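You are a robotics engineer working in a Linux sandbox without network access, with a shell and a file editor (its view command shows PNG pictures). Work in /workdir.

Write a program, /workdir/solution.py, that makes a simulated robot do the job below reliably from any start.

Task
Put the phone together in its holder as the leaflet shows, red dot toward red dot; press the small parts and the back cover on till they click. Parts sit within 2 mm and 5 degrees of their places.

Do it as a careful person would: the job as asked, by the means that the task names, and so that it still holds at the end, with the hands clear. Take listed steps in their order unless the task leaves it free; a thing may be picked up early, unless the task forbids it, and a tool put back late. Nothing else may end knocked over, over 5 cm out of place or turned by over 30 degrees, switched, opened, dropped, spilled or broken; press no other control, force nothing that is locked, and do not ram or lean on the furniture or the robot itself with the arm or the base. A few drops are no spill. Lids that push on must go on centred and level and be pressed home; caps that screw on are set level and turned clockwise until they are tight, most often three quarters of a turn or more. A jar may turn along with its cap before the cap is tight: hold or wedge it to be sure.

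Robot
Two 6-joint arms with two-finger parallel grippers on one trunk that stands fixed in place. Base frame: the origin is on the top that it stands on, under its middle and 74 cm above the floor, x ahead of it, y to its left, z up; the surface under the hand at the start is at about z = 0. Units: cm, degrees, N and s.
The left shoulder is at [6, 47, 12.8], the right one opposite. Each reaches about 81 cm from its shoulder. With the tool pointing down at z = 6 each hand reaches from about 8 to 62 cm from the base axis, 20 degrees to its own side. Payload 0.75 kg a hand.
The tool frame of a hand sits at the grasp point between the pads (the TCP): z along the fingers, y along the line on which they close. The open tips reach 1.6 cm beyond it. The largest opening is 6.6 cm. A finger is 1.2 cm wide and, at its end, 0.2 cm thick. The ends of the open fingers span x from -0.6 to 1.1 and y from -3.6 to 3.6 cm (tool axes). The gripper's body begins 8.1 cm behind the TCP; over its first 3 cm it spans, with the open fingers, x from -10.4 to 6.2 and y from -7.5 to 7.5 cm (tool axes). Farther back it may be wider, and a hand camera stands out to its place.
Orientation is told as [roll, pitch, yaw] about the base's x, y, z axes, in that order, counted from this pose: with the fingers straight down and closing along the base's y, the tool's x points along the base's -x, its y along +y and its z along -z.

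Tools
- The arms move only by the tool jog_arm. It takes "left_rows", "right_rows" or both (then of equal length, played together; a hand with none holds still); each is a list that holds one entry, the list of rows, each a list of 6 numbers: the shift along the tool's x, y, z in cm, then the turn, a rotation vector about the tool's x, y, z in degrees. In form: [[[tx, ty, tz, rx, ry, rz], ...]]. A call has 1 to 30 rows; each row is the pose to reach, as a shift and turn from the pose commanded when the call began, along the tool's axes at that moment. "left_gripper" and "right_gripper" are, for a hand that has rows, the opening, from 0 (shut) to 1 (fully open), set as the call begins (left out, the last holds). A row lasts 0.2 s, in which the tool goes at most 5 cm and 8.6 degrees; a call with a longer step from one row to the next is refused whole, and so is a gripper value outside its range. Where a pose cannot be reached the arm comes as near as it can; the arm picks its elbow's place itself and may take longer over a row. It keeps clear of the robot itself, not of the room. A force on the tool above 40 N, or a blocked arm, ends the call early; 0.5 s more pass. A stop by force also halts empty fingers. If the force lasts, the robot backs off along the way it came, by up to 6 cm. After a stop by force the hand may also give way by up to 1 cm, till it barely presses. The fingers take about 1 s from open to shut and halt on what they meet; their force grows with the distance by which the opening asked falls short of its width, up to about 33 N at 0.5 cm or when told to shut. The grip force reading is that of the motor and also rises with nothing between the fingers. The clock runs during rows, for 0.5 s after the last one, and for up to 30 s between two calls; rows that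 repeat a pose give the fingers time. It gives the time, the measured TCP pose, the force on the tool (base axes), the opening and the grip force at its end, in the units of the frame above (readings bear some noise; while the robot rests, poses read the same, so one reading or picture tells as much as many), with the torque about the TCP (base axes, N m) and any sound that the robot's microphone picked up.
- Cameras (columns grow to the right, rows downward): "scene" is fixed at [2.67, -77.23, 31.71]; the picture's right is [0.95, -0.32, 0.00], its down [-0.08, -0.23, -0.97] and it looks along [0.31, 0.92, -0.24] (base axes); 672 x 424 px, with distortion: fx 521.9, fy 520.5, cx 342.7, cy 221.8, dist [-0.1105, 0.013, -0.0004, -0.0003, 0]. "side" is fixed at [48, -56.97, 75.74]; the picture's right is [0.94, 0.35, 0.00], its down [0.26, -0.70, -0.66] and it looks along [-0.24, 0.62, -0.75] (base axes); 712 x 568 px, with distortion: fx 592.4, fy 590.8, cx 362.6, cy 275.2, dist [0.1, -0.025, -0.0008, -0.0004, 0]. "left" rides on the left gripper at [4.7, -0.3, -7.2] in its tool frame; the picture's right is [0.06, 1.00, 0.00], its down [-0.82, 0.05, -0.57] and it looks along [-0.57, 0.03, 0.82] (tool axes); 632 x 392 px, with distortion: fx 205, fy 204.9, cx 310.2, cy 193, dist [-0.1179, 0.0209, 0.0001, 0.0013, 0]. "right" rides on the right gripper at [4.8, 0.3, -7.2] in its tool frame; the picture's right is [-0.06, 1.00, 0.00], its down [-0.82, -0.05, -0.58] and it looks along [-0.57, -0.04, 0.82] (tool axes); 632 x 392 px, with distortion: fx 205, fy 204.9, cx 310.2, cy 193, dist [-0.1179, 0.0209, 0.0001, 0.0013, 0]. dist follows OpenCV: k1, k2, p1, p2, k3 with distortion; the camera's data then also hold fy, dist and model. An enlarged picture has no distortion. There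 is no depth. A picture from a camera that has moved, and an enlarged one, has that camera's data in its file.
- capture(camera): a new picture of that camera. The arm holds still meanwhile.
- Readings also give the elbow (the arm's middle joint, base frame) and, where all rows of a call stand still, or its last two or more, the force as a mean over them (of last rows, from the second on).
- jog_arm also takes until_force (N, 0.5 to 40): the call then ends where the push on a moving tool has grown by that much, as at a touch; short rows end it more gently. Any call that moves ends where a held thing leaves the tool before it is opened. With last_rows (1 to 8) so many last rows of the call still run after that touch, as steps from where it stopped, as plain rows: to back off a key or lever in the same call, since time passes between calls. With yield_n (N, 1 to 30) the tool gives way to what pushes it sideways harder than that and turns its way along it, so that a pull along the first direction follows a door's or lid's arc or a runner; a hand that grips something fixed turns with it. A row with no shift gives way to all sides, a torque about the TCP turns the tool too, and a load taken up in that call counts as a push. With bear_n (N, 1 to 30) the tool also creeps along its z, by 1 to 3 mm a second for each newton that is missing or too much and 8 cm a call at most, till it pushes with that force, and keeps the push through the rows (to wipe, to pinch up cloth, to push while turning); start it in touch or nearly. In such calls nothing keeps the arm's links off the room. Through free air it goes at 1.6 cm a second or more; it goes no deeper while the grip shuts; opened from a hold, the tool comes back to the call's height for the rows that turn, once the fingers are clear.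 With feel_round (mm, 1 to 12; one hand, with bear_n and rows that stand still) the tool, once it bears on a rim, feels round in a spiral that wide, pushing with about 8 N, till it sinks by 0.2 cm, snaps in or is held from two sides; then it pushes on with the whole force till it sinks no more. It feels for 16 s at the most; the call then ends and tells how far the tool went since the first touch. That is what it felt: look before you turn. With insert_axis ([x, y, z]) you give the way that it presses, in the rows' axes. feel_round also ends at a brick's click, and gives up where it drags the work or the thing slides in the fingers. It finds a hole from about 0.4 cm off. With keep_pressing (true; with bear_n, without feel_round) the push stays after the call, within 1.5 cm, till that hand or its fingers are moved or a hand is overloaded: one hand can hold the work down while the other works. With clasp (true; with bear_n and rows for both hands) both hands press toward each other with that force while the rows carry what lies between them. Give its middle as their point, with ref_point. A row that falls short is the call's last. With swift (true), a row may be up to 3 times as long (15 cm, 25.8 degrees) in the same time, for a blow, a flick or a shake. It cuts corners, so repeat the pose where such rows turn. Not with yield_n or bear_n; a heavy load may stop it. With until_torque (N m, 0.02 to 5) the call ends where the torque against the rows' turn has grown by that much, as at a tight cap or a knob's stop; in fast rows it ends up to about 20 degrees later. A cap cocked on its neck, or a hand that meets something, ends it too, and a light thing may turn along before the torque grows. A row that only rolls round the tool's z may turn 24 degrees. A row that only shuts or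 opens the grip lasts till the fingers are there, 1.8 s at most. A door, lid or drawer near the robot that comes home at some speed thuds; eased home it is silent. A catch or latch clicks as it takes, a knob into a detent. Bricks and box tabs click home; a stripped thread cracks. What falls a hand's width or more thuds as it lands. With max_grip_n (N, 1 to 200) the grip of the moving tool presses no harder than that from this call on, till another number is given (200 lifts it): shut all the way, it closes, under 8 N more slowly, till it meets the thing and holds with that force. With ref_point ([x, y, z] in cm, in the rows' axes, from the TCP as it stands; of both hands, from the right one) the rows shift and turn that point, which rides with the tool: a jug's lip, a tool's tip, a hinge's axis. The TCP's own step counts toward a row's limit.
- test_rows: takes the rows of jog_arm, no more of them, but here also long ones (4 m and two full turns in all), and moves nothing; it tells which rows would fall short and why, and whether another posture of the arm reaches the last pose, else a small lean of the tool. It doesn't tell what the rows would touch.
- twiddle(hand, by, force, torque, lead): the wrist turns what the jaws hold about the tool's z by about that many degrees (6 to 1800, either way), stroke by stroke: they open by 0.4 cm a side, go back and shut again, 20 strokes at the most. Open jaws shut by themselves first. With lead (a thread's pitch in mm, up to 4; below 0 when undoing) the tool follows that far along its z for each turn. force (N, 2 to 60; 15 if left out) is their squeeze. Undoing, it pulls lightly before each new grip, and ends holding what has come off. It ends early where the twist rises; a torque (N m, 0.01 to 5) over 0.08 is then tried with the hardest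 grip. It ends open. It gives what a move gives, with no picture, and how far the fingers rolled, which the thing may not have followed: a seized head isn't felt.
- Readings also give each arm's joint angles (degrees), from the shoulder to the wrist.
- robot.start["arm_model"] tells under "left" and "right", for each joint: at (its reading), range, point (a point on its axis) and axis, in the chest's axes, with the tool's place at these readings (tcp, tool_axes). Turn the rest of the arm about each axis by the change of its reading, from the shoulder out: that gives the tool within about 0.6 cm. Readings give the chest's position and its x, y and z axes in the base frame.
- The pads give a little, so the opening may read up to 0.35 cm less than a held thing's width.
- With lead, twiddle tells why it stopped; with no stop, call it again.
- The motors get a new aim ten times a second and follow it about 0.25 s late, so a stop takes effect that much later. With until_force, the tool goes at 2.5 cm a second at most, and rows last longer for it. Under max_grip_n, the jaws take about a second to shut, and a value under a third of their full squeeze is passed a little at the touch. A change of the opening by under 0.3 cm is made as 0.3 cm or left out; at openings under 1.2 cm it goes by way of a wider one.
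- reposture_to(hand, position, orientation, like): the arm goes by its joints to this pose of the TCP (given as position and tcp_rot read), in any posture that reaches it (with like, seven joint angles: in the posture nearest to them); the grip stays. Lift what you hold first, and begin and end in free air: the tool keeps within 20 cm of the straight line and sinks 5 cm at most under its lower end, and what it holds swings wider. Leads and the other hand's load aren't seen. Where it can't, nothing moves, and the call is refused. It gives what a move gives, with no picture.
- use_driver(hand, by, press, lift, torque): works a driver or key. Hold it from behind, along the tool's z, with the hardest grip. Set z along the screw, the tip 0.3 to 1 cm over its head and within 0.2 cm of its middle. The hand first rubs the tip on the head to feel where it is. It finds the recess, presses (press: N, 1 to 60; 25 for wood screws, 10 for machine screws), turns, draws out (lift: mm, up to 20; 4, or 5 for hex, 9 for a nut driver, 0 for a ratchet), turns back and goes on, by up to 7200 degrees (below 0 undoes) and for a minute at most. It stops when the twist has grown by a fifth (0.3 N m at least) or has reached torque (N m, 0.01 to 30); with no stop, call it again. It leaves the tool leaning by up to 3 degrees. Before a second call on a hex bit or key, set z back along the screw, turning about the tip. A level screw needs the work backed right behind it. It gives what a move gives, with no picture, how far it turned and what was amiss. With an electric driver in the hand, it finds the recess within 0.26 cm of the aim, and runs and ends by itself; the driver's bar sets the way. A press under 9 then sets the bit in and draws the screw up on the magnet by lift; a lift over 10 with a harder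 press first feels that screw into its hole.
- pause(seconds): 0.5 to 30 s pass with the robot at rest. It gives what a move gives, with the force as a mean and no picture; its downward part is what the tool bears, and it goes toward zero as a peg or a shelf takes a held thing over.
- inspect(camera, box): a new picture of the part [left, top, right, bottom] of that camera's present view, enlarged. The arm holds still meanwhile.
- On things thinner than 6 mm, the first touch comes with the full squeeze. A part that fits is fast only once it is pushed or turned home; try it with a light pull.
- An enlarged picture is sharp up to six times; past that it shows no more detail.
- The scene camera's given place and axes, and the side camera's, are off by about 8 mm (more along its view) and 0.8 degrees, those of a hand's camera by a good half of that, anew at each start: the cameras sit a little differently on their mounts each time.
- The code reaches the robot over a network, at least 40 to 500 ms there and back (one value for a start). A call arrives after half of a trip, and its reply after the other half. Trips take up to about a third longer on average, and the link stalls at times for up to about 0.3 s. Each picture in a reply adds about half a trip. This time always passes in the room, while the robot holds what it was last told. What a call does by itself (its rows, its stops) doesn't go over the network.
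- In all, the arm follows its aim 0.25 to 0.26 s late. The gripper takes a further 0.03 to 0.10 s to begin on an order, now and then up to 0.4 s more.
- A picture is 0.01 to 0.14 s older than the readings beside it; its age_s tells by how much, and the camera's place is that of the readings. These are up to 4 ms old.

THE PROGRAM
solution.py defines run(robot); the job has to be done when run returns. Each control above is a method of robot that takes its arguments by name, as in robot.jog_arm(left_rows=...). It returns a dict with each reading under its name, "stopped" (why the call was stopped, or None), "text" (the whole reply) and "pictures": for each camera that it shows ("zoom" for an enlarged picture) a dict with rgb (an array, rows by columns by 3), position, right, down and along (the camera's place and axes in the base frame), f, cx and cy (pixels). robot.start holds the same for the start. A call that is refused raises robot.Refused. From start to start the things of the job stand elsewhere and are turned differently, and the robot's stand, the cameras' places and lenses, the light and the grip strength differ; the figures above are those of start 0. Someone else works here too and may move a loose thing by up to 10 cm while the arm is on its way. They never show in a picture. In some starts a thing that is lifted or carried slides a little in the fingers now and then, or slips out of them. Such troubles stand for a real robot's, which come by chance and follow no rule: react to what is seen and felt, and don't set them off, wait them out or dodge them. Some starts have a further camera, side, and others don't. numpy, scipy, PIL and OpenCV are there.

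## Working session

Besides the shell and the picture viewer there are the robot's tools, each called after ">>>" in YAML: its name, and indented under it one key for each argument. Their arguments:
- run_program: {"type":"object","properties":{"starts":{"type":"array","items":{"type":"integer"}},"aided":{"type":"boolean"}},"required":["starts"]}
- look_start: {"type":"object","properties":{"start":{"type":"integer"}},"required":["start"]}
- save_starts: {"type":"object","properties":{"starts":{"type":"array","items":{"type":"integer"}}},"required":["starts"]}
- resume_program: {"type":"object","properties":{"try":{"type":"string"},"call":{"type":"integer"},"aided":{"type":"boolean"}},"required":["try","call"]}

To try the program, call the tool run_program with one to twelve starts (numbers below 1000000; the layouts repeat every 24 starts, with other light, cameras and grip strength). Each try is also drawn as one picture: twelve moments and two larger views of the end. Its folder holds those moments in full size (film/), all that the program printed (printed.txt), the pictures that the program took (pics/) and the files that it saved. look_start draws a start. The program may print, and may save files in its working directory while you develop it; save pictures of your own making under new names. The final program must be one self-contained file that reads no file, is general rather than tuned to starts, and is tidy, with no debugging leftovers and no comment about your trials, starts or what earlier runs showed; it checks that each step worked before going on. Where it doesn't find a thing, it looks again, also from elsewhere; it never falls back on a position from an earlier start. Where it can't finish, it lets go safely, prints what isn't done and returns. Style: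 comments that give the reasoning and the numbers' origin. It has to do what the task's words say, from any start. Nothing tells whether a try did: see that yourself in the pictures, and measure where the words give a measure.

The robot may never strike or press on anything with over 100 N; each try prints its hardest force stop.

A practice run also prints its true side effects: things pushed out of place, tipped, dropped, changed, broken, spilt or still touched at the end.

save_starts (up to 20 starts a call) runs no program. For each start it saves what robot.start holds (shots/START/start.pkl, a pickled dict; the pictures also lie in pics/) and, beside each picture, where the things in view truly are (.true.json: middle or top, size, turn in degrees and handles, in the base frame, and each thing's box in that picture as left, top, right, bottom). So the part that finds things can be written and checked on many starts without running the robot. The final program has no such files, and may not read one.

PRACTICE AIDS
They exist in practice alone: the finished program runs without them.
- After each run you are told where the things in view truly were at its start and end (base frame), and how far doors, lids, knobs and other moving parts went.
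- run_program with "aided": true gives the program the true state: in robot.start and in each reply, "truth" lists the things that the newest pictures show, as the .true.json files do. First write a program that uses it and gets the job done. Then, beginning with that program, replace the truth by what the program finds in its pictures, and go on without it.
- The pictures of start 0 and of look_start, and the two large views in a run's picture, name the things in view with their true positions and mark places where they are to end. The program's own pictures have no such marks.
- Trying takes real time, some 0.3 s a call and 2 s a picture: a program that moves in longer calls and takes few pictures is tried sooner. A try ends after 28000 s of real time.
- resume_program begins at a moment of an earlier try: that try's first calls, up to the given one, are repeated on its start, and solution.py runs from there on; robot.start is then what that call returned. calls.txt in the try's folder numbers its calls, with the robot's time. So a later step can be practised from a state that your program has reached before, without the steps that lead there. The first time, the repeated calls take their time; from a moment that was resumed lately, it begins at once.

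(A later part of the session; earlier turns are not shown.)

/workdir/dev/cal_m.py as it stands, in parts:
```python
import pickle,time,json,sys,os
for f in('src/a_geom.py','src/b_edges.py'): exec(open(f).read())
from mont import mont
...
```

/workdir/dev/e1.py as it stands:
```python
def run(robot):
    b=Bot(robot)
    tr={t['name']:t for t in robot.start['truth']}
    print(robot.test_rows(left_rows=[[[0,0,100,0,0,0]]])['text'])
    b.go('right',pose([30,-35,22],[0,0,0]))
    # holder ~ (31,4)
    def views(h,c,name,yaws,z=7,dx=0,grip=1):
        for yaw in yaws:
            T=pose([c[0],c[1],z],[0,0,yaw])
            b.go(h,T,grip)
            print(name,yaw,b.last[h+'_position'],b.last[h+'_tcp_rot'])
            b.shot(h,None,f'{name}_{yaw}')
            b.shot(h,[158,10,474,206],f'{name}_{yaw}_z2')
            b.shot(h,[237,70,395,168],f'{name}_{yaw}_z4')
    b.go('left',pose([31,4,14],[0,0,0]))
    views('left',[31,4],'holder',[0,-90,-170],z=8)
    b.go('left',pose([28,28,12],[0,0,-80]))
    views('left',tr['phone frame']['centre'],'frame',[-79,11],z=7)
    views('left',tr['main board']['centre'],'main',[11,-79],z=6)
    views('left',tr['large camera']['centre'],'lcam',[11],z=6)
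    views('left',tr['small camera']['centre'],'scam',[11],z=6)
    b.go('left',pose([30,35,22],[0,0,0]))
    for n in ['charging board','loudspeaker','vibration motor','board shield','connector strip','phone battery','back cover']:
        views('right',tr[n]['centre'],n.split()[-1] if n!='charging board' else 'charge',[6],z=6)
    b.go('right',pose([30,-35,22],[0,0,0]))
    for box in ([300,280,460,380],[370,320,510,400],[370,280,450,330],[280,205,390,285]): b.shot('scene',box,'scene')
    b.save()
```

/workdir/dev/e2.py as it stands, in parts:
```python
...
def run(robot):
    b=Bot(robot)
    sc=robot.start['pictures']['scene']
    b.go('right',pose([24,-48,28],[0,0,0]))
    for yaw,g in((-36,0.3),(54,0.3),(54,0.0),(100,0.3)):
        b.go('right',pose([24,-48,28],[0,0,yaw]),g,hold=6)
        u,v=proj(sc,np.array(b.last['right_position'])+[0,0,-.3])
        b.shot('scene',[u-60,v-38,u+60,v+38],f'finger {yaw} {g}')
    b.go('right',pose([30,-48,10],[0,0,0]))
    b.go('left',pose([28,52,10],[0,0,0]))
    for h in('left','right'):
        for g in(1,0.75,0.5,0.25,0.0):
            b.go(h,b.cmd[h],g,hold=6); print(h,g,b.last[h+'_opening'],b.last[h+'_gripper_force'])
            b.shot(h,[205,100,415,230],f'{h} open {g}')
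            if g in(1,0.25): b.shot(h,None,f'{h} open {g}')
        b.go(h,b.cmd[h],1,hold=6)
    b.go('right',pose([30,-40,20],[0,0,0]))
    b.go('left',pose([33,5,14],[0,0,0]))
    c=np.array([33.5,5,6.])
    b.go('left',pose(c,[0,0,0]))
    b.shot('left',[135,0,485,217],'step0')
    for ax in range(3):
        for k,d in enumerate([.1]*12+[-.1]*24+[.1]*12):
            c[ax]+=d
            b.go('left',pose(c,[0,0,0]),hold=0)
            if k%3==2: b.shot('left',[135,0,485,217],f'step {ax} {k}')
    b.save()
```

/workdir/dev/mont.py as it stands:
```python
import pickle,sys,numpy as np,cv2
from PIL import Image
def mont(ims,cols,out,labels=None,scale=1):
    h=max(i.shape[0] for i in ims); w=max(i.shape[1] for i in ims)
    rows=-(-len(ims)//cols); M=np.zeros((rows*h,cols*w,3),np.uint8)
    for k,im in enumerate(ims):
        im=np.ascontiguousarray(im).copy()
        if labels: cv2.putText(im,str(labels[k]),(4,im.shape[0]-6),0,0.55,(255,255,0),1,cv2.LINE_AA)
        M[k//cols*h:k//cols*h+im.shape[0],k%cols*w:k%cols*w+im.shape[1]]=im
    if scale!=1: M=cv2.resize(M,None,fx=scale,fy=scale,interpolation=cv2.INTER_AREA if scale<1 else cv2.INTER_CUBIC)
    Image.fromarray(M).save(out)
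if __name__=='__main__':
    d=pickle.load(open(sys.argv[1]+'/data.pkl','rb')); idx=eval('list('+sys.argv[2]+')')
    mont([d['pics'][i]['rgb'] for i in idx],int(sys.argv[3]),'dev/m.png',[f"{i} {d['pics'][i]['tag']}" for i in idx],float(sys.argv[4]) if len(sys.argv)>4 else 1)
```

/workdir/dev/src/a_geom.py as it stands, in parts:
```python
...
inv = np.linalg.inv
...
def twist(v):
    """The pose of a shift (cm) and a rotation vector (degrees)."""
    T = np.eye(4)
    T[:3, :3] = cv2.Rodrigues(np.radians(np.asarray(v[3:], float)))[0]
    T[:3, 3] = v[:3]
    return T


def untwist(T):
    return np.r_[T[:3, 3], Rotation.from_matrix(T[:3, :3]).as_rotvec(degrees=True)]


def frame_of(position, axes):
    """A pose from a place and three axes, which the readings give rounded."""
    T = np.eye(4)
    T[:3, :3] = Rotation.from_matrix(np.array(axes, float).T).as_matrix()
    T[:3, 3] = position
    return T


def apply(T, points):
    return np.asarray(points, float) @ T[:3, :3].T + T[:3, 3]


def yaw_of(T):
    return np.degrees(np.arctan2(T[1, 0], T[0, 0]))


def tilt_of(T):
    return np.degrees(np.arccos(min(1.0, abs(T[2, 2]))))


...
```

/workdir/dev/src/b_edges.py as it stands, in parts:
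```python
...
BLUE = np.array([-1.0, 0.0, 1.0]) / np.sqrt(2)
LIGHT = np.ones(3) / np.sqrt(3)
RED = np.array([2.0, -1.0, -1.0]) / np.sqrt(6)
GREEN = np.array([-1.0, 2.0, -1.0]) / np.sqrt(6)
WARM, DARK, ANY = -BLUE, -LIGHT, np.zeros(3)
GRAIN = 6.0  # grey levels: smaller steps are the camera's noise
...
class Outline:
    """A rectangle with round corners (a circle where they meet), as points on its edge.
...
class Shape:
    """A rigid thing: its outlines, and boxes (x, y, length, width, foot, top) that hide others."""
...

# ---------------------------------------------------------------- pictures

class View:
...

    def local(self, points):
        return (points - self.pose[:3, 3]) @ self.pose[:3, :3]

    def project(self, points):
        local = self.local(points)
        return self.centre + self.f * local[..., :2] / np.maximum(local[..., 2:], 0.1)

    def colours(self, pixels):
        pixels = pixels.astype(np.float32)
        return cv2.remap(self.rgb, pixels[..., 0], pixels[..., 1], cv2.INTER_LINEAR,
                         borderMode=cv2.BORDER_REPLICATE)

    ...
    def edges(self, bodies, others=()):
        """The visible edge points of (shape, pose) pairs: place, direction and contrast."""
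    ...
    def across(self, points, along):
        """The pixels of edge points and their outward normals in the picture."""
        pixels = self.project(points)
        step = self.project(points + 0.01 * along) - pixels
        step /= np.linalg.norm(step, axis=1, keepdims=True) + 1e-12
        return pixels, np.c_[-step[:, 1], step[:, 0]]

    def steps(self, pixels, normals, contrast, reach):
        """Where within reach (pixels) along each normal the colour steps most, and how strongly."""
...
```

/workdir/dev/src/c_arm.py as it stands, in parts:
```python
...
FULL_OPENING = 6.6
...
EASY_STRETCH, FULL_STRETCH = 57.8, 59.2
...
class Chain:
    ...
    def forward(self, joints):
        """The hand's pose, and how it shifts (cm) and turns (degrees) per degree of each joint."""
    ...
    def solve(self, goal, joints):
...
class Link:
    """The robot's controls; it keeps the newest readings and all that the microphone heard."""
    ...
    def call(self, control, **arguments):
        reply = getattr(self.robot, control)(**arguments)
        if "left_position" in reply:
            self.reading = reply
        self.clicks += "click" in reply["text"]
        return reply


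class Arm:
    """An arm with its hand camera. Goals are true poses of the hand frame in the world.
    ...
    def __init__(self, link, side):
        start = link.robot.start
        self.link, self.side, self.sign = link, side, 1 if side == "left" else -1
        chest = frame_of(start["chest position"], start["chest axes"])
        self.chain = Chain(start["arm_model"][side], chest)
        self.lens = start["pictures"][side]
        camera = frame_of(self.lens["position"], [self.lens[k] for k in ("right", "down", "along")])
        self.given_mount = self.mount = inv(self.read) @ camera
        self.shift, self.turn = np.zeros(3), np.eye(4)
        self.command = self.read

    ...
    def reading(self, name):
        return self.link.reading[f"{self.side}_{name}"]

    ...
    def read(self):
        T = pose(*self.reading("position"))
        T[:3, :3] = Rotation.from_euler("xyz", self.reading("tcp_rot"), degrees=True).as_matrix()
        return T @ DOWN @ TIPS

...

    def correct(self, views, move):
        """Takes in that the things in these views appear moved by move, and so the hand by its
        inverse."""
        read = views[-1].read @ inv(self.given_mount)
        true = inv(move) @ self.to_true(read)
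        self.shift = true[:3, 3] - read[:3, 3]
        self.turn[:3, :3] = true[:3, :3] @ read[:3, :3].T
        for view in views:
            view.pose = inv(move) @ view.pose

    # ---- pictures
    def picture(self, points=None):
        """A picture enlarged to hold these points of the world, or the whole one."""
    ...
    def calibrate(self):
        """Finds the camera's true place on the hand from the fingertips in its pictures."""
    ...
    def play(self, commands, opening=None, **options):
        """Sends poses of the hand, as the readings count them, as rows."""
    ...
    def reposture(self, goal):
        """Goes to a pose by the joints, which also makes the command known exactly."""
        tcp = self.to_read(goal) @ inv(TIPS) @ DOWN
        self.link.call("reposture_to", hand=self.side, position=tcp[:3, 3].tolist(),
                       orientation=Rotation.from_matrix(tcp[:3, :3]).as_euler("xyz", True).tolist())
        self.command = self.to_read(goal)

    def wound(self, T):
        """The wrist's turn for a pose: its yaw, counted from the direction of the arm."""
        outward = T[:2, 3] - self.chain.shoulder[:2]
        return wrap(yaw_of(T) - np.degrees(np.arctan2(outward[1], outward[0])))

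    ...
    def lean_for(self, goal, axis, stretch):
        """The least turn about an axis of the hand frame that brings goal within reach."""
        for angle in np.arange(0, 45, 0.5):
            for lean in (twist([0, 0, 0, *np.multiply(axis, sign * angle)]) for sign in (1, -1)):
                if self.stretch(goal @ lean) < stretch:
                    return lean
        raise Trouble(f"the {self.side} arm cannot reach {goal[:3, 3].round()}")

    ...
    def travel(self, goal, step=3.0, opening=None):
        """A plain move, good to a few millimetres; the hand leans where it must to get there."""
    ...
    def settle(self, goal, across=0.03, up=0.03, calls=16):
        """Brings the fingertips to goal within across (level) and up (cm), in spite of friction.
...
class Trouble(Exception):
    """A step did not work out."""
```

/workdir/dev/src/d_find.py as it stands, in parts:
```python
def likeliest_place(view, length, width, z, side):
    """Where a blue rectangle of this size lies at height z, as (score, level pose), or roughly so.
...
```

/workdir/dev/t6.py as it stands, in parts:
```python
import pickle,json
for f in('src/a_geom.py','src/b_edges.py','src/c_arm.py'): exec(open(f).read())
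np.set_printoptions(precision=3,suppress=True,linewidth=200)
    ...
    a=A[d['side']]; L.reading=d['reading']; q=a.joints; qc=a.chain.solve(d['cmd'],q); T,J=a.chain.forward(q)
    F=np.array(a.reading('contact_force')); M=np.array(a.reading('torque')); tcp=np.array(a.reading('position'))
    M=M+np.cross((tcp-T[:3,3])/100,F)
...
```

```bash
cd /workdir/dev; cat > src/d_models.py <<'E'


# ---------------------------------------------------------------- the things

# All measures (cm) come from fitting these outlines to hand camera pictures from all sides. A
# part's x points to the red dot once it is in the phone, and its z = 0 is the face it rests on.
SIGNS = (1, -1)
PAD, PEDESTAL = 2.0, 1.4  # heights over the table: the holder's pad, the parts on their boards
FLOOR, WALL = 0.2, 0.78  # heights in the frame
PCB, FENCE = 0.065, 0.12  # a circuit board's thickness, and its sockets' height over it


def circle(x, y, diameter, z, contrast, step=0.1):
    return Outline(x, y, diameter, diameter, diameter / 2, z, contrast, step)


def block(length, width, height, *marks):
    """A small box with marks on its top. Its sides mirror what is round it, so they are left out."""
    return Shape([Outline(0, 0, length, width, 0, height, ANY, min(0.2, width / 12)), *marks],
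                 [(0, 0, length, width, 0, height)])


def socket(x, y, length, width, contrast):
    return [Outline(x, y, length + 0.16, width + 0.16, 0.12, (PCB, PCB + FENCE), contrast, 0.12, False),
            Outline(x, y, length, width, 0.05, (PCB + 0.11, PCB), -contrast, 0.12, False)]


def board(length, width):
    return Shape([Outline(0, 0, length, width, 0.85, (0.19, 0.4), BLUE, 0.4)])


STOPS = ([(i * 4.79, j * 3.53, 1.8, 0.615) for i in SIGNS for j in SIGNS]
         + [(i * 7.325, 0, 0.615, 3.6) for i in SIGNS])
HOLDER = Shape([Outline(0, 0, 15.32, 7.73, 0.1, (0.87, PAD), BLUE, 0.25, False),
                Outline(0, 0, 19.11, 10.33, 0.6, (0, 0.79), BLUE, 0.4, False),
                circle(8.626, 0, 1.28, 0.87, RED, 0.15),
                *[circle(i * 8.677, j * 4.285, 0.32, 1.0, DARK, 0.1) for i in SIGNS for j in SIGNS],
                *[Outline(x, y, a, b, 0, 2.337, ANY, 0.15, False) for x, y, a, b in STOPS],
                *[Outline(x, y, a - 0.4, b - 0.4, 0, 2.543, LIGHT, 0.15, False) for x, y, a, b in STOPS]],
               [(0, 0, 15.3, 7.7, 0.87, PAD), *[(x, y, a - 0.1, b - 0.1, PAD, 2.337) for x, y, a, b in STOPS]])

SHAPES = {
    "frame": Shape([Outline(0, 0, 14.03, 6.41, 0.95, (0.1, WALL), ANY, 0.2),
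                    Outline(0, 0, 13.58, 5.955, 0.735, (WALL, FLOOR), LIGHT, 0.2),
                    Outline(-1.105, 0, 5.0, 4.2, 0, 0.213, DARK, 0.2),
                    circle(4.606, 0, 1.29, 0.213, RED, 0.15),
                    *[Outline(x, 0, 0.2, 5.6, 0, (FLOOR, 0.54), DARK, 0.2, False) for x in (-4.512, 2.3)]],
                   [(0, 0, 13.4, 5.8, 0, FLOOR), *[(0, i * 3.09, 12.4, 0.22, 0, WALL) for i in SIGNS],
                    *[(i * 6.9, 0, 0.22, 4.8, 0, WALL) for i in SIGNS],
                    *[(x, 0, 0.16, 5.9, 0, 0.5) for x in (-4.512, 2.3)]]),
    "main board": Shape([Outline(0, 0, 4.29, 5.855, 0.7, (0.02, PCB), ANY, 0.15, False),
                         Outline(-0.945, -1.655, 1.3, 1.3, 0, 0.234, DARK),
                         Outline(0.354, -1.356, 0.9, 0.9, 0, 0.234, DARK),
                         Outline(-0.349, -1.597, 3.01, 2.0, 0, (PCB, 0.125), RED, 0.15),
                         Outline(-1.63, 0.296, 0.607, 1.01, 0, 0.135, WARM),
                         *socket(-0.987, 1.85, 1.673, 1.673, RED), *socket(0.914, 1.85, 1.372, 1.372, RED)],
                        [(0, 0, 4.29, 5.855, 0, PCB)]),
    "charging board": Shape([Outline(0, 0, 2.07, 5.866, 0.65, (0.02, PCB), ANY, 0.12, False),
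                             Outline(0.545, 0.295, 0.607, 1.01, 0, 0.13, WARM),
                             Outline(-0.66, 0, 0.696, 0.886, 0.1, 0.27, WARM, 0.1, False),
                             *socket(0.07, 1.603, 1.665, 1.07, WARM), *socket(0.07, -1.435, 1.665, 1.572, DARK)],
                            [(0, 0, 2.07, 5.866, 0, PCB)]),
    "large camera": block(1.61, 1.61, 0.313, circle(0, 0, 1.206, (0.313, 0.412), DARK)),
    "small camera": block(1.31, 1.31, 0.313, circle(0, 0, 0.981, (0.313, 0.412), DARK)),
    "shield": block(3.2, 2.2, 0.093, *[circle(0.46 * (i - 2.5), 0.6 * j, 0.13, 0.093, DARK, 0.12)
                                       for i in range(6) for j in (-1, 0, 1)]),
    "vibration motor": block(1.61, 1.01, 0.3, Outline(0, 0, 1.01, 0.606, 0.164, 0.3, -RED)),
    "loudspeaker": block(1.61, 1.51, 0.33, Outline(0, 0, 1.156, 1.057, 0.22, 0.33, LIGHT)),
    "battery": block(6.53, 5.874, 0.361, Outline(2.96, 0, 0.61, 5.874, 0, 0.361, WARM, 0.2),
                     Outline(1.654, 2.3, 1.5, 1.2, 0.42, 0.361, GREEN)),
    "connector strip": Shape([Outline(0, 0, 7.51, 1.01, 0, 0.025, WARM, 0.15),
                              *[Outline(i * 4.06, 0, 0.614, 1.01, 0, 0.038, ANY) for i in SIGNS]],
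                             [(0, 0, 8.73, 1.01, -0.02, 0.025)]),
    "back cover": Shape([Outline(0, 0, 14.0, 6.385, 0.935, 0.075, ANY, 0.2),
                         circle(3.606, 1.85, 1.607, 0.22, LIGHT), circle(3.606, 1.85, 1.13, 0.22, DARK),
                         circle(5.507, 1.85, 1.306, 0.22, LIGHT), circle(5.507, 1.85, 0.917, 0.22, DARK)],
                        [(0, 0, 14.0, 4.8, 0, 0.075), (0, 0, 12.4, 6.385, 0, 0.075),
                         (0, 0, 13.5, 5.9, 0, 0.075)]),
}

BOARDS = {"left": (21, 20), "right": (27, 20)}


@dataclass
class Step:
    """What there is to know about one part."""

    name: str
    board: str  # the board it lies on, and so the arm that fetches it
    slot: tuple  # its place on that board
    seat: str  # what it goes into
    place: tuple  # its place in that
    width: float  # across the fingers
    grip: tuple  # where the fingertips take it: x, y, z, yaw in its own frame
    ledge: float  # how high over its seat the fingertips must stay when they let go
    presses: tuple = ()  # where it is pressed till it clicks: x, y, z in its own frame


# The leaflet's order.
STEPS = [
    Step("frame", "left", (0.045, -5.2), "holder", (0, 0, PAD), 6.41, (0, 0, 0.48, 0), 0.55),
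    Step("main board", "left", (-6.585, 4.8), "frame", (4.593, 0, FLOOR), 5.855, (-0.3, 0, -0.1, 0), 0.62),
    Step("charging board", "right", (-10.82, 4.6), "frame", (-5.7, 0, FLOOR), 5.866, (0.3, 0, -0.1, 0), 0.62),
    Step("large camera", "left", (1.03, 4.79), "main board", (-0.987, 1.85, PCB), 1.61, (0, 0, 0.14, 90),
         0.2, ((0, 0, 0.41),)),
    Step("small camera", "left", (6.63, 4.79), "main board", (0.914, 1.85, PCB), 1.31, (0, 0, 0.14, 0),
         0.2, ((0, 0, 0.41),)),
    Step("shield", "right", (5.2, 7.0), "main board", (-0.349, -1.597, 0.235), 3.2, (0, 0, -0.04, 90),
         0.0, ((0, 0, 0.09),)),
    Step("vibration motor", "right", (-5.4, 7.0), "charging board", (0.07, 1.603, PCB), 1.01, (0, 0, 0.14, 0),
         0.2, ((0, 0, 0.3),)),
    Step("loudspeaker", "right", (-5.4, 2.2), "charging board", (0.07, -1.435, PCB), 1.51, (0, 0, 0.15, 0),
         0.2, ((0, 0, 0.33),)),
    Step("battery", "right", (8.607, -5.615), "frame", (-1.106, 0, FLOOR), 5.874, (0, 0, 0.17, 0), 0.62),
    Step("connector strip", "right", (5.2, 2.2), "frame", (-1.093, 0.295, 0.58), 1.01, (0, 0, -0.12, 0),
         0.03, ((4.06, 0, 0.04), (-4.06, 0, 0.04))),
    Step("back cover", "right", (-5.2, -5.62), "frame", (0, 0, WALL), 6.39, (0, 0, -0.09, 0),
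         0.04, ((0, 0, 0.075),)),
]


class Thing:
    """A thing and where it is, counted from its base: another thing, an arm or the table (None)."""

    def __init__(self, name, shape, base=None, local=None):
        self.name, self.shape, self.base, self.local = name, shape, base, local

    @property
    def pose(self):
        return self.local if self.base is None else self.base.pose @ self.local

    @property
    def site(self):
        """The board, holder or arm that carries it in the end, or the thing itself."""
        if self.base is None:
            return self
        return self.base.site if isinstance(self.base, Thing) else self.base

    @property
    def body(self):
        return self.shape, self.pose

    def put(self, base, world_pose):
        self.base, self.local = base, world_pose if base is None else inv(base.pose) @ world_pose

    def corners(self, margin):
        return rectangle(self.pose, *np.abs(self.shape.far[:, :2]).max(0) + margin)


def rectangle(T, half_length, half_width):
    return apply(T, [[i * half_length, j * half_width, 0] for i in SIGNS for j in SIGNS])
E
sed -i '1i import copy\nfrom dataclasses import dataclass\n' src/a_geom.py; sed -i '/least_squares/d' src/a_geom.py; sed -i 's/^import pickle,time,json,sys,os$/import pickle,time,json,sys,os/' cal_m.py
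mv src/d_find.py src/e_find.py
python3 - <<'E'
s=open('src/b_edges.py').read()
s=s.replace('''    def local(self, points):''','''    def seen_from(self, camera):
        view = copy.copy(self)
        view.pose = camera
        return view

    def local(self, points):''')
open('src/b_edges.py','w').write(s)
s=open('src/c_arm.py').read()
s=s.replace('''        self.shift, self.turn = np.zeros(3), np.eye(4)
''','''        self.shift, self.turn, self.errors = np.zeros(3), np.eye(4), {}
''')
s=s.replace('''        self.turn[:3, :3] = true[:3, :3] @ read[:3, :3].T
''','''        self.turn = frame_of([0, 0, 0], read[:3, :3] @ true[:3, :3].T)
''')
s=s.replace('''    def correct(self, views, move):
        """Takes in that the things in these views appear moved by move, and so the hand by its
        inverse."""
''','''    def correct(self, views, move, site):
        """Takes in that a site appears moved by move in these views, and so the hand by its inverse."""
''').replace('''        for view in views:
            view.pose = inv(move) @ view.pose
''','''        self.errors[site.name] = self.shift, self.turn
        for view in views:
            view.pose = inv(move) @ view.pose

    def recall(self, site):
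        self.shift, self.turn = self.errors.get(site.name, (self.shift, self.turn))
''')
open('src/c_arm.py','w').write(s)
E
cat > src/f_job.py <<'E'


# ---------------------------------------------------------------- the job

TRANSIT = 7.0  # height of the fingertips on the way: well over the holder with all on it
LEVEL_DOUBT = [0.3, 0.3, 0.001, 0.01, 0.01, 3]


class Job:
    def __init__(self, robot):
        self.link = Link(robot)
        self.arms = {side: Arm(self.link, side) for side in BOARDS}
        self.things = {"holder": Thing("holder", HOLDER)}
        for side, size in BOARDS.items():
            self.things[side] = Thing(side, board(*size))
        for step in STEPS:
            self.things[step.name] = Thing(step.name, SHAPES[step.name], self.things[step.board],
                                           pose(*step.slot, PEDESTAL))

    def on(self, site):
        return [thing for thing in self.things.values() if thing.site is site]

    def bodies(self, site):
        return [thing.body for thing in self.on(site)]

    # ---- looking

    def survey(self, arm, site):
        """Finds a board or the holder from high above."""
        holder = site.name == "holder"
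        size, height, side = ((15.3, 7.7), PAD, 0) if holder else (BOARDS[site.name], 0.4, arm.sign)
        for x, y in ((24, 3), (16, 0), (32, 6)) if holder else ((24, 24), (15, 24), (32, 30), (22, 38)):
            arm.travel(pose(x, y * arm.sign, 26 if holder else 30))
            view, old = arm.picture(), site.local
            rough = likeliest_place(view, *size, height, side)[1]
            found = []
            for flip in range(0, 360, 90 if abs(size[0] - size[1]) < 2 else 180):
                site.local = rough @ pose(yaw=flip)
                for bodies, reaches in (([site], (12, 8, 5, 3)), (self.on(site), (4, 3, 2))):
                    move, share = fit([view], [thing.body for thing in bodies], view.pose,
                                      [1, 1, 1, 4, 4, 4], reaches)
                    site.local = move @ site.local
                # The holder's ends differ by the red dot alone.
                dot = view.colours(view.project(apply(site.local, [[[8.7, 0, 0.87]]])))[0, 0] @ RED
                found.append((dot if holder else share, share, site.local))
            _, share, seen = max(found, key=lambda candidate: candidate[0])
            site.local = old
            if share > 0.55:
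                if old is None or not holder:
                    # What tilts the site in the picture is the hand's own error.
                    hand = pose(*arm.pose[:3, 3])
                    upright = twist([0, 0, 0, *np.degrees(np.cross(seen[:3, 2], [0, 0, 1]))])
                    level = hand @ upright @ inv(hand) @ seen
                    site.local = pose(*level[:2, 3], 0, yaw_of(level))
                arm.correct([view], seen @ inv(site.local), site)
                return
        raise Trouble(f"the {site.name} {'was' if holder else 'board was'} not found")

    def locate(self, arm, site):
        """Measures the hand's pose from the whole picture, after a long move."""
        view, found = arm.picture(), []
        held = self.bodies(arm)
        for x, y in ((0, 0), (1, 0), (-1, 0), (0, 1), (0, -1)):
            bodies = [(shape, pose(x, y) @ T) for shape, T in self.bodies(site)]
            move, share = fit([view], bodies, arm.pose, [1, 1, 0.5, 1.5, 1.5, 1.5], (14, 10, 7, 5, 3, 2), held)
            found.append((share, move @ pose(x, y)))
            if share > 0.8:
                break
        share, move = max(found, key=lambda candidate: candidate[0])
        if share < 0.5:
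            return False
        arm.correct([view], move, site)
        return True

    def look(self, arm, site, close=None):
        """Measures the hand's pose finely from the things near it; close is looked at enlarged."""
        views = [arm.picture(rectangle(arm.pose @ pose(-2), 5, 8))]
        if close is not None:
            views.append(arm.picture(close))
        held = self.bodies(arm)
        for part, reaches in ((views[:1], (12, 8, 5, 3)), (views, (5, 3, 2, 2))):
            move, share = fit(part, self.bodies(site), arm.pose, [0.3, 0.3, 0.3, 0.6, 0.6, 0.6], reaches, held)
            if share < 0.35:
                raise Trouble(f"the {arm.side} hand lost sight of the {site.name}")
            arm.correct(part, move, site)
            for view in views[len(part):]:
                view.pose = inv(move) @ view.pose
        return views

    def measure(self, arm, views, thing, doubt=LEVEL_DOUBT, reaches=(20, 12, 7, 4, 2, 2)):
        """Refines a thing's pose from views whose own poses are known; returns how well it fits."""
        if thing.base is arm:
            views = [view.seen_from(arm.pose @ arm.mount) for view in views]
            others = []
        else:
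            others = [other.body for other in self.on(thing.site) + self.on(arm) if other is not thing]
        move, share = fit(views, [thing.body], thing.pose, doubt, reaches, others)
        if share > 0.5:
            thing.put(thing.base, move @ thing.pose)
        return share

    # ---- moving

    def park(self, arm):
        if arm.pose[2, 3] < TRANSIT:
            arm.travel(pose(z=TRANSIT - arm.pose[2, 3]) @ arm.pose)
        arm.travel(pose(28, 42 * arm.sign, 22), 4)

    def approach(self, arm, site, goal, opening=None):
        """Brings the hand over goal at the height for transit and finds out where it is."""
        for other in self.arms.values():
            if other is not arm and other.pose[1, 3] * other.sign < 38:
                self.park(other)
        if arm.pose[2, 3] < TRANSIT - 1:
            arm.travel(pose(z=TRANSIT - arm.pose[2, 3]) @ arm.pose, 1.5)
        arm.recall(site)
        arm.travel(pose(z=TRANSIT - goal[2, 3]) @ goal, opening=opening)
        return self.locate(arm, site)

    def grip_for(self, arm, step):
        """The hand's pose in the part's frame, leaning as far as its seat calls for."""
        seat = self.things[step.seat].pose @ pose(*step.place)
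        x, y, z, yaw = step.grip
        arm.recall(self.things["holder"])
        grip = min((pose(x, y, z, yaw + flip) for flip in (0, 180)), key=lambda G: abs(arm.wound(seat @ G)))
        lean = arm.lean_for(pose(z=1) @ seat @ grip, [0, 1, 0], EASY_STRETCH)
        # The finger's lowest corner is what must not touch, so that is what keeps the height.
        low = -np.sign(lean[2, 0]) * 0.5
        return grip @ pose(0.3 * low * min(1, tilt_of(lean) / 10)) @ pose(low * (1 - lean[0, 0]), 0, abs(low * lean[2, 0])) @ lean

    def pick(self, arm, step):
        part = self.things[step.name]
        site, grip = part.site, self.grip_for(arm, step)
        opening = min(FULL_OPENING, step.width + 1.2)
        if not self.approach(arm, site, part.pose @ grip, opening):
            raise Trouble("board lost")
        arm.travel(pose(z=1.8) @ part.pose @ grip, 1.5)
        share = self.measure(arm, self.look(arm, site, part.corners(0.5)), part)
        if share < 0.5:
            raise Trouble("part lost")
        top = part.shape.far[:, 2].max() - step.grip[2]
        tight = opening - step.width < 0.5
        arm.travel(pose(z=top + 0.3) @ part.pose @ grip, 0.7)
        self.look(arm, site, part.corners(0.5))
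        if tight:
            arm.settle(pose(z=top + 0.1) @ part.pose @ grip, 0.04, 0.06)
            self.look(arm, site, part.corners(0.5))
            for height in np.arange(top - 0.05, 0.05, -0.15):
                arm.settle(pose(z=height) @ part.pose @ grip, 0.05, 0.06, 8)
        arm.settle(part.pose @ grip, 0.06, 0.03)
        self.look(arm, site, part.corners(0.5))
        arm.settle(part.pose @ grip, 0.08, 0.035)
        arm.grip(0, max_grip_n=15)
        views = self.look(arm, site, part.corners(0.5))
        self.measure(arm, views, part, [0.2, 0.2, 0.02, 0.5, 0.5, 2])
        part.put(arm, inv(views[-1].pose @ inv(arm.mount) @ inv(arm.pose)) @ part.pose)
        arm.travel(pose(z=2.5) @ arm.pose, 0.7)
        return self.measure(arm, [arm.picture(part.corners(0.5))], part, [0.1, 0.05, 0.05, 1, 2, 1])

    def place(self, arm, step):
        part, seat, holder = self.things[step.name], self.things[step.seat], self.things["holder"]

        def hand_for(height):
            return seat.pose @ pose(*step.place) @ pose(z=height) @ inv(part.local)

        if not self.approach(arm, holder, hand_for(0)):
            raise Trouble("holder lost")
        corners = [apply(inv(part.local), [x, y, 0])[2] for x in (-0.5, 0.5) for y in (-step.width / 2, step.width / 2)]
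        release = max(0.03, step.ledge - min(corners))
        for height, stride in ((release + 1.5, 1.5), (release + 0.6, 0.5)):
            arm.travel(hand_for(height), stride)
            views = self.look(arm, holder, part.corners(1.0))
            self.measure(arm, views, part, [0.1, 0.05, 0.03, 0.5, 1, 0.5], (8, 5, 3, 2))
        arm.settle(hand_for(release + 0.3), 0.05, 0.08)
        self.look(arm, holder, part.corners(1.0))
        arm.settle(hand_for(release + 0.15), 0.04, 0.05)
        arm.settle(hand_for(release), 0.025, 0.04, 24)
        self.look(arm, holder, part.corners(1.0))
        arm.settle(hand_for(release), 0.03, 0.04)
        arm.grip(min(FULL_OPENING, step.width + 0.45))
        part.base, part.local = seat, pose(*step.place)
        self.look(arm, holder, part.corners(1.0))
        start = arm.pose
        for height in (0.15, 0.3):
            arm.settle(pose(z=height) @ start, 0.1, 0.08, 5)
        arm.travel(pose(z=2.5) @ start, 0.7, FULL_OPENING)
        return self.measure(arm, self.look(arm, holder, part.corners(0.7)), part, [0.1, 0.1, 0.05, 2, 2, 2])

    def prepare(self):
        for arm in self.arms.values():
            arm.reposture(pose(28, 42 * arm.sign, 22))
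            if not arm.calibrate():
                raise Trouble(f"the {arm.side} camera does not see its fingers")
        for side, arm in self.arms.items():
            self.survey(arm, self.things[side])
            self.survey(arm, self.things["holder"])
            self.park(arm)
E
cat > hooks.py <<'E'


# ======== development hooks
import pickle, base64, os, sys, traceback, zlib
np.set_printoptions(precision=2, suppress=True, linewidth=200)
class Dev:
    calls = 0; pics = 0; log = None; job = None; seen = []; raw = []
def note(*a):
    if Dev.log is None: Dev.log = open('log.txt', 'w')
    print(f'[{Dev.calls} {Dev.job.link.reading["time_s"]:.0f}s]' if Dev.job else '', *a, file=Dev.log, flush=True)
_call = Link.call
def call(self, control, **k):
    r = _call(self, control, **k); Dev.calls += 1
    extra = [l for l in r['text'].split('\n') if not l.startswith(('left', 'right', 'chest', 'time_s'))]
    if control != 'inspect' and (extra or r.get('stopped')): note('   REPLY', control, r.get('stopped'), extra, [k for k in r if not k.startswith(('left', 'right', 'chest', 'time_s', 'text', 'stopped'))])
    return r
Link.call = call
def overlay(view, bodies, others, tag):
    im = np.clip(view.rgb, 0, 255).astype('u1').copy(); clean = im.copy()
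    p, a, c = view.edges(bodies, others)
    if len(p):
        px, n = view.across(p, a); off, st = view.steps(px, n, c, 3)
        for q, o, s in zip(px, off, st):
            cv2.circle(im, (int(q[0] * 16), int(q[1] * 16)), 12, (0, 255, 0) if abs(o) < 1 and s > GRAIN else (255, 0, 255), -1, cv2.LINE_AA, 4)
    cv2.putText(im, f'{Dev.pics} c{Dev.calls} {tag}', (4, im.shape[0] - 6), 0, .5, (255, 255, 0), 1, cv2.LINE_AA)
    os.makedirs('ov', exist_ok=True); cv2.imwrite(f'ov/{Dev.pics:04d}.jpg', im[..., ::-1], [1, 88]); Dev.pics += 1
    return Dev.pics - 1
_fit = fit
def fit(views, bodies, pivot, doubt, reaches, others=()):
    move, share = _fit(views, bodies, pivot, doubt, reaches, others)
    Dev.last = (views, [(s, move @ T) for s, T in bodies], others, share, untwist(inv(pivot) @ move @ pivot)); return move, share
def wrapm(cls, name, after):
    f = getattr(cls, name)
    def g(self, *a, **k):
        c = Dev.calls; r = f(self, *a, **k); after(self, r, Dev.calls - c, *a, **k); return r
    setattr(cls, name, g)
def after_look(job, r, n, arm, site, *a, **k):
    ids = [overlay(v, job.bodies(site), job.bodies(arm), 'look') for v in r]
    note('  look', arm.side, site.name, ids, 'share %.2f' % Dev.last[3], 'shift', arm.shift, 'turn', untwist(arm.turn)[3:], 'tips z %.2f' % arm.pose[2, 3])
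def after_locate(job, r, n, arm, site, *a, **k):
    note('  locate', arm.side, site.name, r, overlay(Dev.last[0][0], job.bodies(site), job.bodies(arm), 'locate') if site.local is not None else '', 'share %.2f' % Dev.last[3], 'shift', arm.shift, 'turn', untwist(arm.turn)[3:])
def after_measure(job, r, n, arm, views, thing, *a, **k):
    v, b, o, s, m = Dev.last
    note('  measure', thing.name, 'in', getattr(thing.base, 'name', 'hand'), overlay(v[-1], b, o, 'measure'), 'share %.2f' % s, 'move', m, 'local', untwist(inv(thing.local)) if thing.base is arm else untwist(thing.local))
def after_settle(arm, r, n, goal, *a, **k):
    note('  settle', r, n, 'calls', a, 'z %.2f' % goal[2, 3], 'miss', arm.pose[:3, 3] - goal[:3, 3], untwist(inv(goal) @ arm.pose)[3:].round(1), 'F', arm.reading('contact_force'))
def after_grip(arm, r, n, *a, **k): note('  grip', a, k, arm.reading('opening'), arm.reading('gripper_force'), 'F', arm.reading('contact_force'))
wrapm(Job, 'look', after_look); wrapm(Job, 'locate', after_locate); wrapm(Job, 'survey', after_locate); wrapm(Job, 'measure', after_measure)
wrapm(Arm, 'settle', after_settle); wrapm(Arm, 'grip', after_grip)
def checkpoint(job, tag):
    A = {s: {k: getattr(a, k) for k in ('mount', 'given_mount', 'shift', 'turn', 'errors', 'command')} for s, a in job.arms.items()}
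    T = {n: (None if t.base is None else t.base.name if isinstance(t.base, Thing) else '@' + t.base.side, t.local) for n, t in job.things.items()}
    st = getattr(job.link.robot, 'start0', job.link.robot.start)
    start = {k: v for k, v in st.items() if k not in ('pictures', 'truth')}; start['pictures'] = {s: {k: (v if k != 'rgb' else np.zeros(v.shape[:2] + (0,))) for k, v in st['pictures'][s].items()} for s in job.arms}
    pickle.dump(dict(A=A, T=T, start=start, calls=Dev.calls), open(f'cp_{Dev.calls}.pkl', 'wb')); note('== checkpoint', Dev.calls, tag)
def begin(robot):
    if RESUME is None:
        Dev.job = Job(robot); return Dev.job
    c = pickle.loads(zlib.decompress(base64.b64decode(RESUME)))
    class R:
        start = start0 = c['start']; Refused = robot.Refused
        def __getattr__(s, k): return getattr(robot, k)
    job = Dev.job = Job(R()); Dev.calls = c['calls']
    job.link.reading = robot.start if 'left_position' in robot.start else None
    if job.link.reading is None: job.link.call('pause', seconds=0.5)
    for s, a in job.arms.items(): a.__dict__.update(c['A'][s])
    for n, (b, l) in c['T'].items(): job.things[n].base = None if b is None else job.arms[b[1:]] if b[0] == '@' else job.things[b]; job.things[n].local = l
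    return job
E
cat > mk3.py <<'E'
import sys,glob,base64,zlib
# usage: mk3.py main.py [checkpoint]
s=''.join(open(f).read() for f in sorted(glob.glob('/workdir/dev/src/*.py')))
if len(sys.argv)>1:
    s+=open('/workdir/dev/hooks.py').read()
    s+='RESUME = %r\n'%(base64.b64encode(zlib.compress(open(sys.argv[2],'rb').read())).decode() if len(sys.argv)>2 else None)
    s+=open('/workdir/dev/'+sys.argv[1]).read()
compile(s,'s','exec'); open('/workdir/solution.py','w').write(s)
E
cat > ov.py <<'E'
import sys,glob,cv2,numpy as np
from mont import mont
run=glob.glob(f'/workdir/runs/{sys.argv[1]}*')[0]
ims=[cv2.imread(f'{run}/ov/{i:04d}.jpg')[...,::-1] for i in eval('list(['+sys.argv[2]+'])')]
mont(ims,int(sys.argv[3]) if len(sys.argv)>3 else 2,'/workdir/dev/m.png',None,float(sys.argv[4]) if len(sys.argv)>4 else 1)
E
cat > r1.py <<'E'
def run(robot):
    job=begin(robot); job.prepare(); checkpoint(job,'prepared')
    # stiffness: shut tips on the pad
    a=job.arms['left']; H=job.things['holder']; rec=[]
    for x in(-4,5):
        G=H.pose@pose(x,0,PAD); job.approach(a,H,G,0); a.travel(pose(z=1.5)@G); job.look(a,H); a.settle(pose(z=.3)@G,.1,.1); job.look(a,H)
        for k in range(16):
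            a.play([pose(z=-.2)@a.command]); q=a.joints; rec.append((a.chain.solve(a.command,q),q,a.chain.forward(q),dict(job.link.reading)))
            note('   press',a.pose[:3,3]-G[:3,3],a.reading('contact_force'),(rec[-1][0]-q))
            if a.reading('contact_force')[2]>28: break
        job.look(a,H); a.travel(pose(z=2)@G,.7)
    pickle.dump(rec,open('rec.pkl','wb'))
    for step in STEPS[:2]:
        a=job.arms[step.board]; checkpoint(job,'pick '+step.name); note('picked',job.pick(a,step)); checkpoint(job,'place '+step.name); note('placed',job.place(a,step))
    checkpoint(job,'end')
E
python3 mk3.py r1.py
```

```text
(no output)
```

>>> run_program:
  starts: [0]

```text
start 0: the program crashed; ended at 26 s after 20 calls; force stops 0; side effects: none; picture: runs/027_start0/film.png
truly, at the start (base frame, cm): phone frame middle [28.1, 29.3, 1.8], turned -79.0 degrees; main board middle [36.6, 37.7, 1.5], turned -79.0 degrees; charging board middle [33.8, -10.2, 1.6], turned -84.0 degrees; phone battery middle [25.6, -30.5, 1.6], turned -84.0 degrees; large camera middle [38.1, 30.3, 1.6], turned -79.0 degrees; small camera middle [39.1, 24.8, 1.6], turned -79.0 degrees; loudspeaker middle [32.0, -15.8, 1.6], turned -84.0 degrees; vibration motor middle [36.8, -15.3, 1.6], turned -84.0 degrees; board shield middle [37.8, -25.9, 1.4], turned -84.0 degrees; connector strip middle [33.0, -26.3, 1.3], turned -84.0 degrees; back cover middle [24.2, -16.8, 1.5], turned -84.0 degrees; blue parts board middle [30.3, -21.4, 0.7], turned -84.0 degrees; blue parts board middle [33.2, 30.4, 0.7], turned -79.0 degrees; leaflet middle [62.0, 4.0, 13.3], turned -87.0 degrees
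truly, at the end (base frame, cm): phone frame middle [28.1, 29.3, 1.8], turned -79.0 degrees; main board middle [36.6, 37.7, 1.5], turned -79.0 degrees; charging board middle [33.8, -10.2, 1.6], turned -84.0 degrees; phone battery middle [25.6, -30.5, 1.6], turned -84.0 degrees; large camera middle [38.1, 30.3, 1.6], turned -79.0 degrees; small camera middle [39.1, 24.8, 1.6], turned -79.0 degrees; loudspeaker middle [32.0, -15.8, 1.6], turned -84.0 degrees; vibration motor middle [36.8, -15.3, 1.6], turned -84.0 degrees; board shield middle [37.8, -25.9, 1.4], turned -84.0 degrees; connector strip middle [33.0, -26.3, 1.3], turned -84.0 degrees; back cover middle [24.2, -16.8, 1.5], turned -84.0 degrees; blue parts board middle [33.2, 30.4, 0.7], turned -79.0 degrees; blue parts board middle [30.3, -21.4, 0.7], turned -84.0 degrees
Traceback (most recent call last):
  File "solution.py", line 988, in run
    job=begin(robot); job.prepare(); checkpoint(job,'prepared')
                                     ~~~~~~~~~~^^^^^^^^^^^^^^^^
  File "solution.py", line 971, in checkpoint
    start = {k: v for k, v in st.items() if k not in ('pictures', 'truth')}; start['pictures'] = {s: {k: (v if k != 'rgb' else np.zeros(v.shape[:2] + (0,))) for k, v in st['pictures'][s].items()} for s in job.arms}
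                              ^^^^^^^^
AttributeError: 'function' object has no attribute 'items'
```

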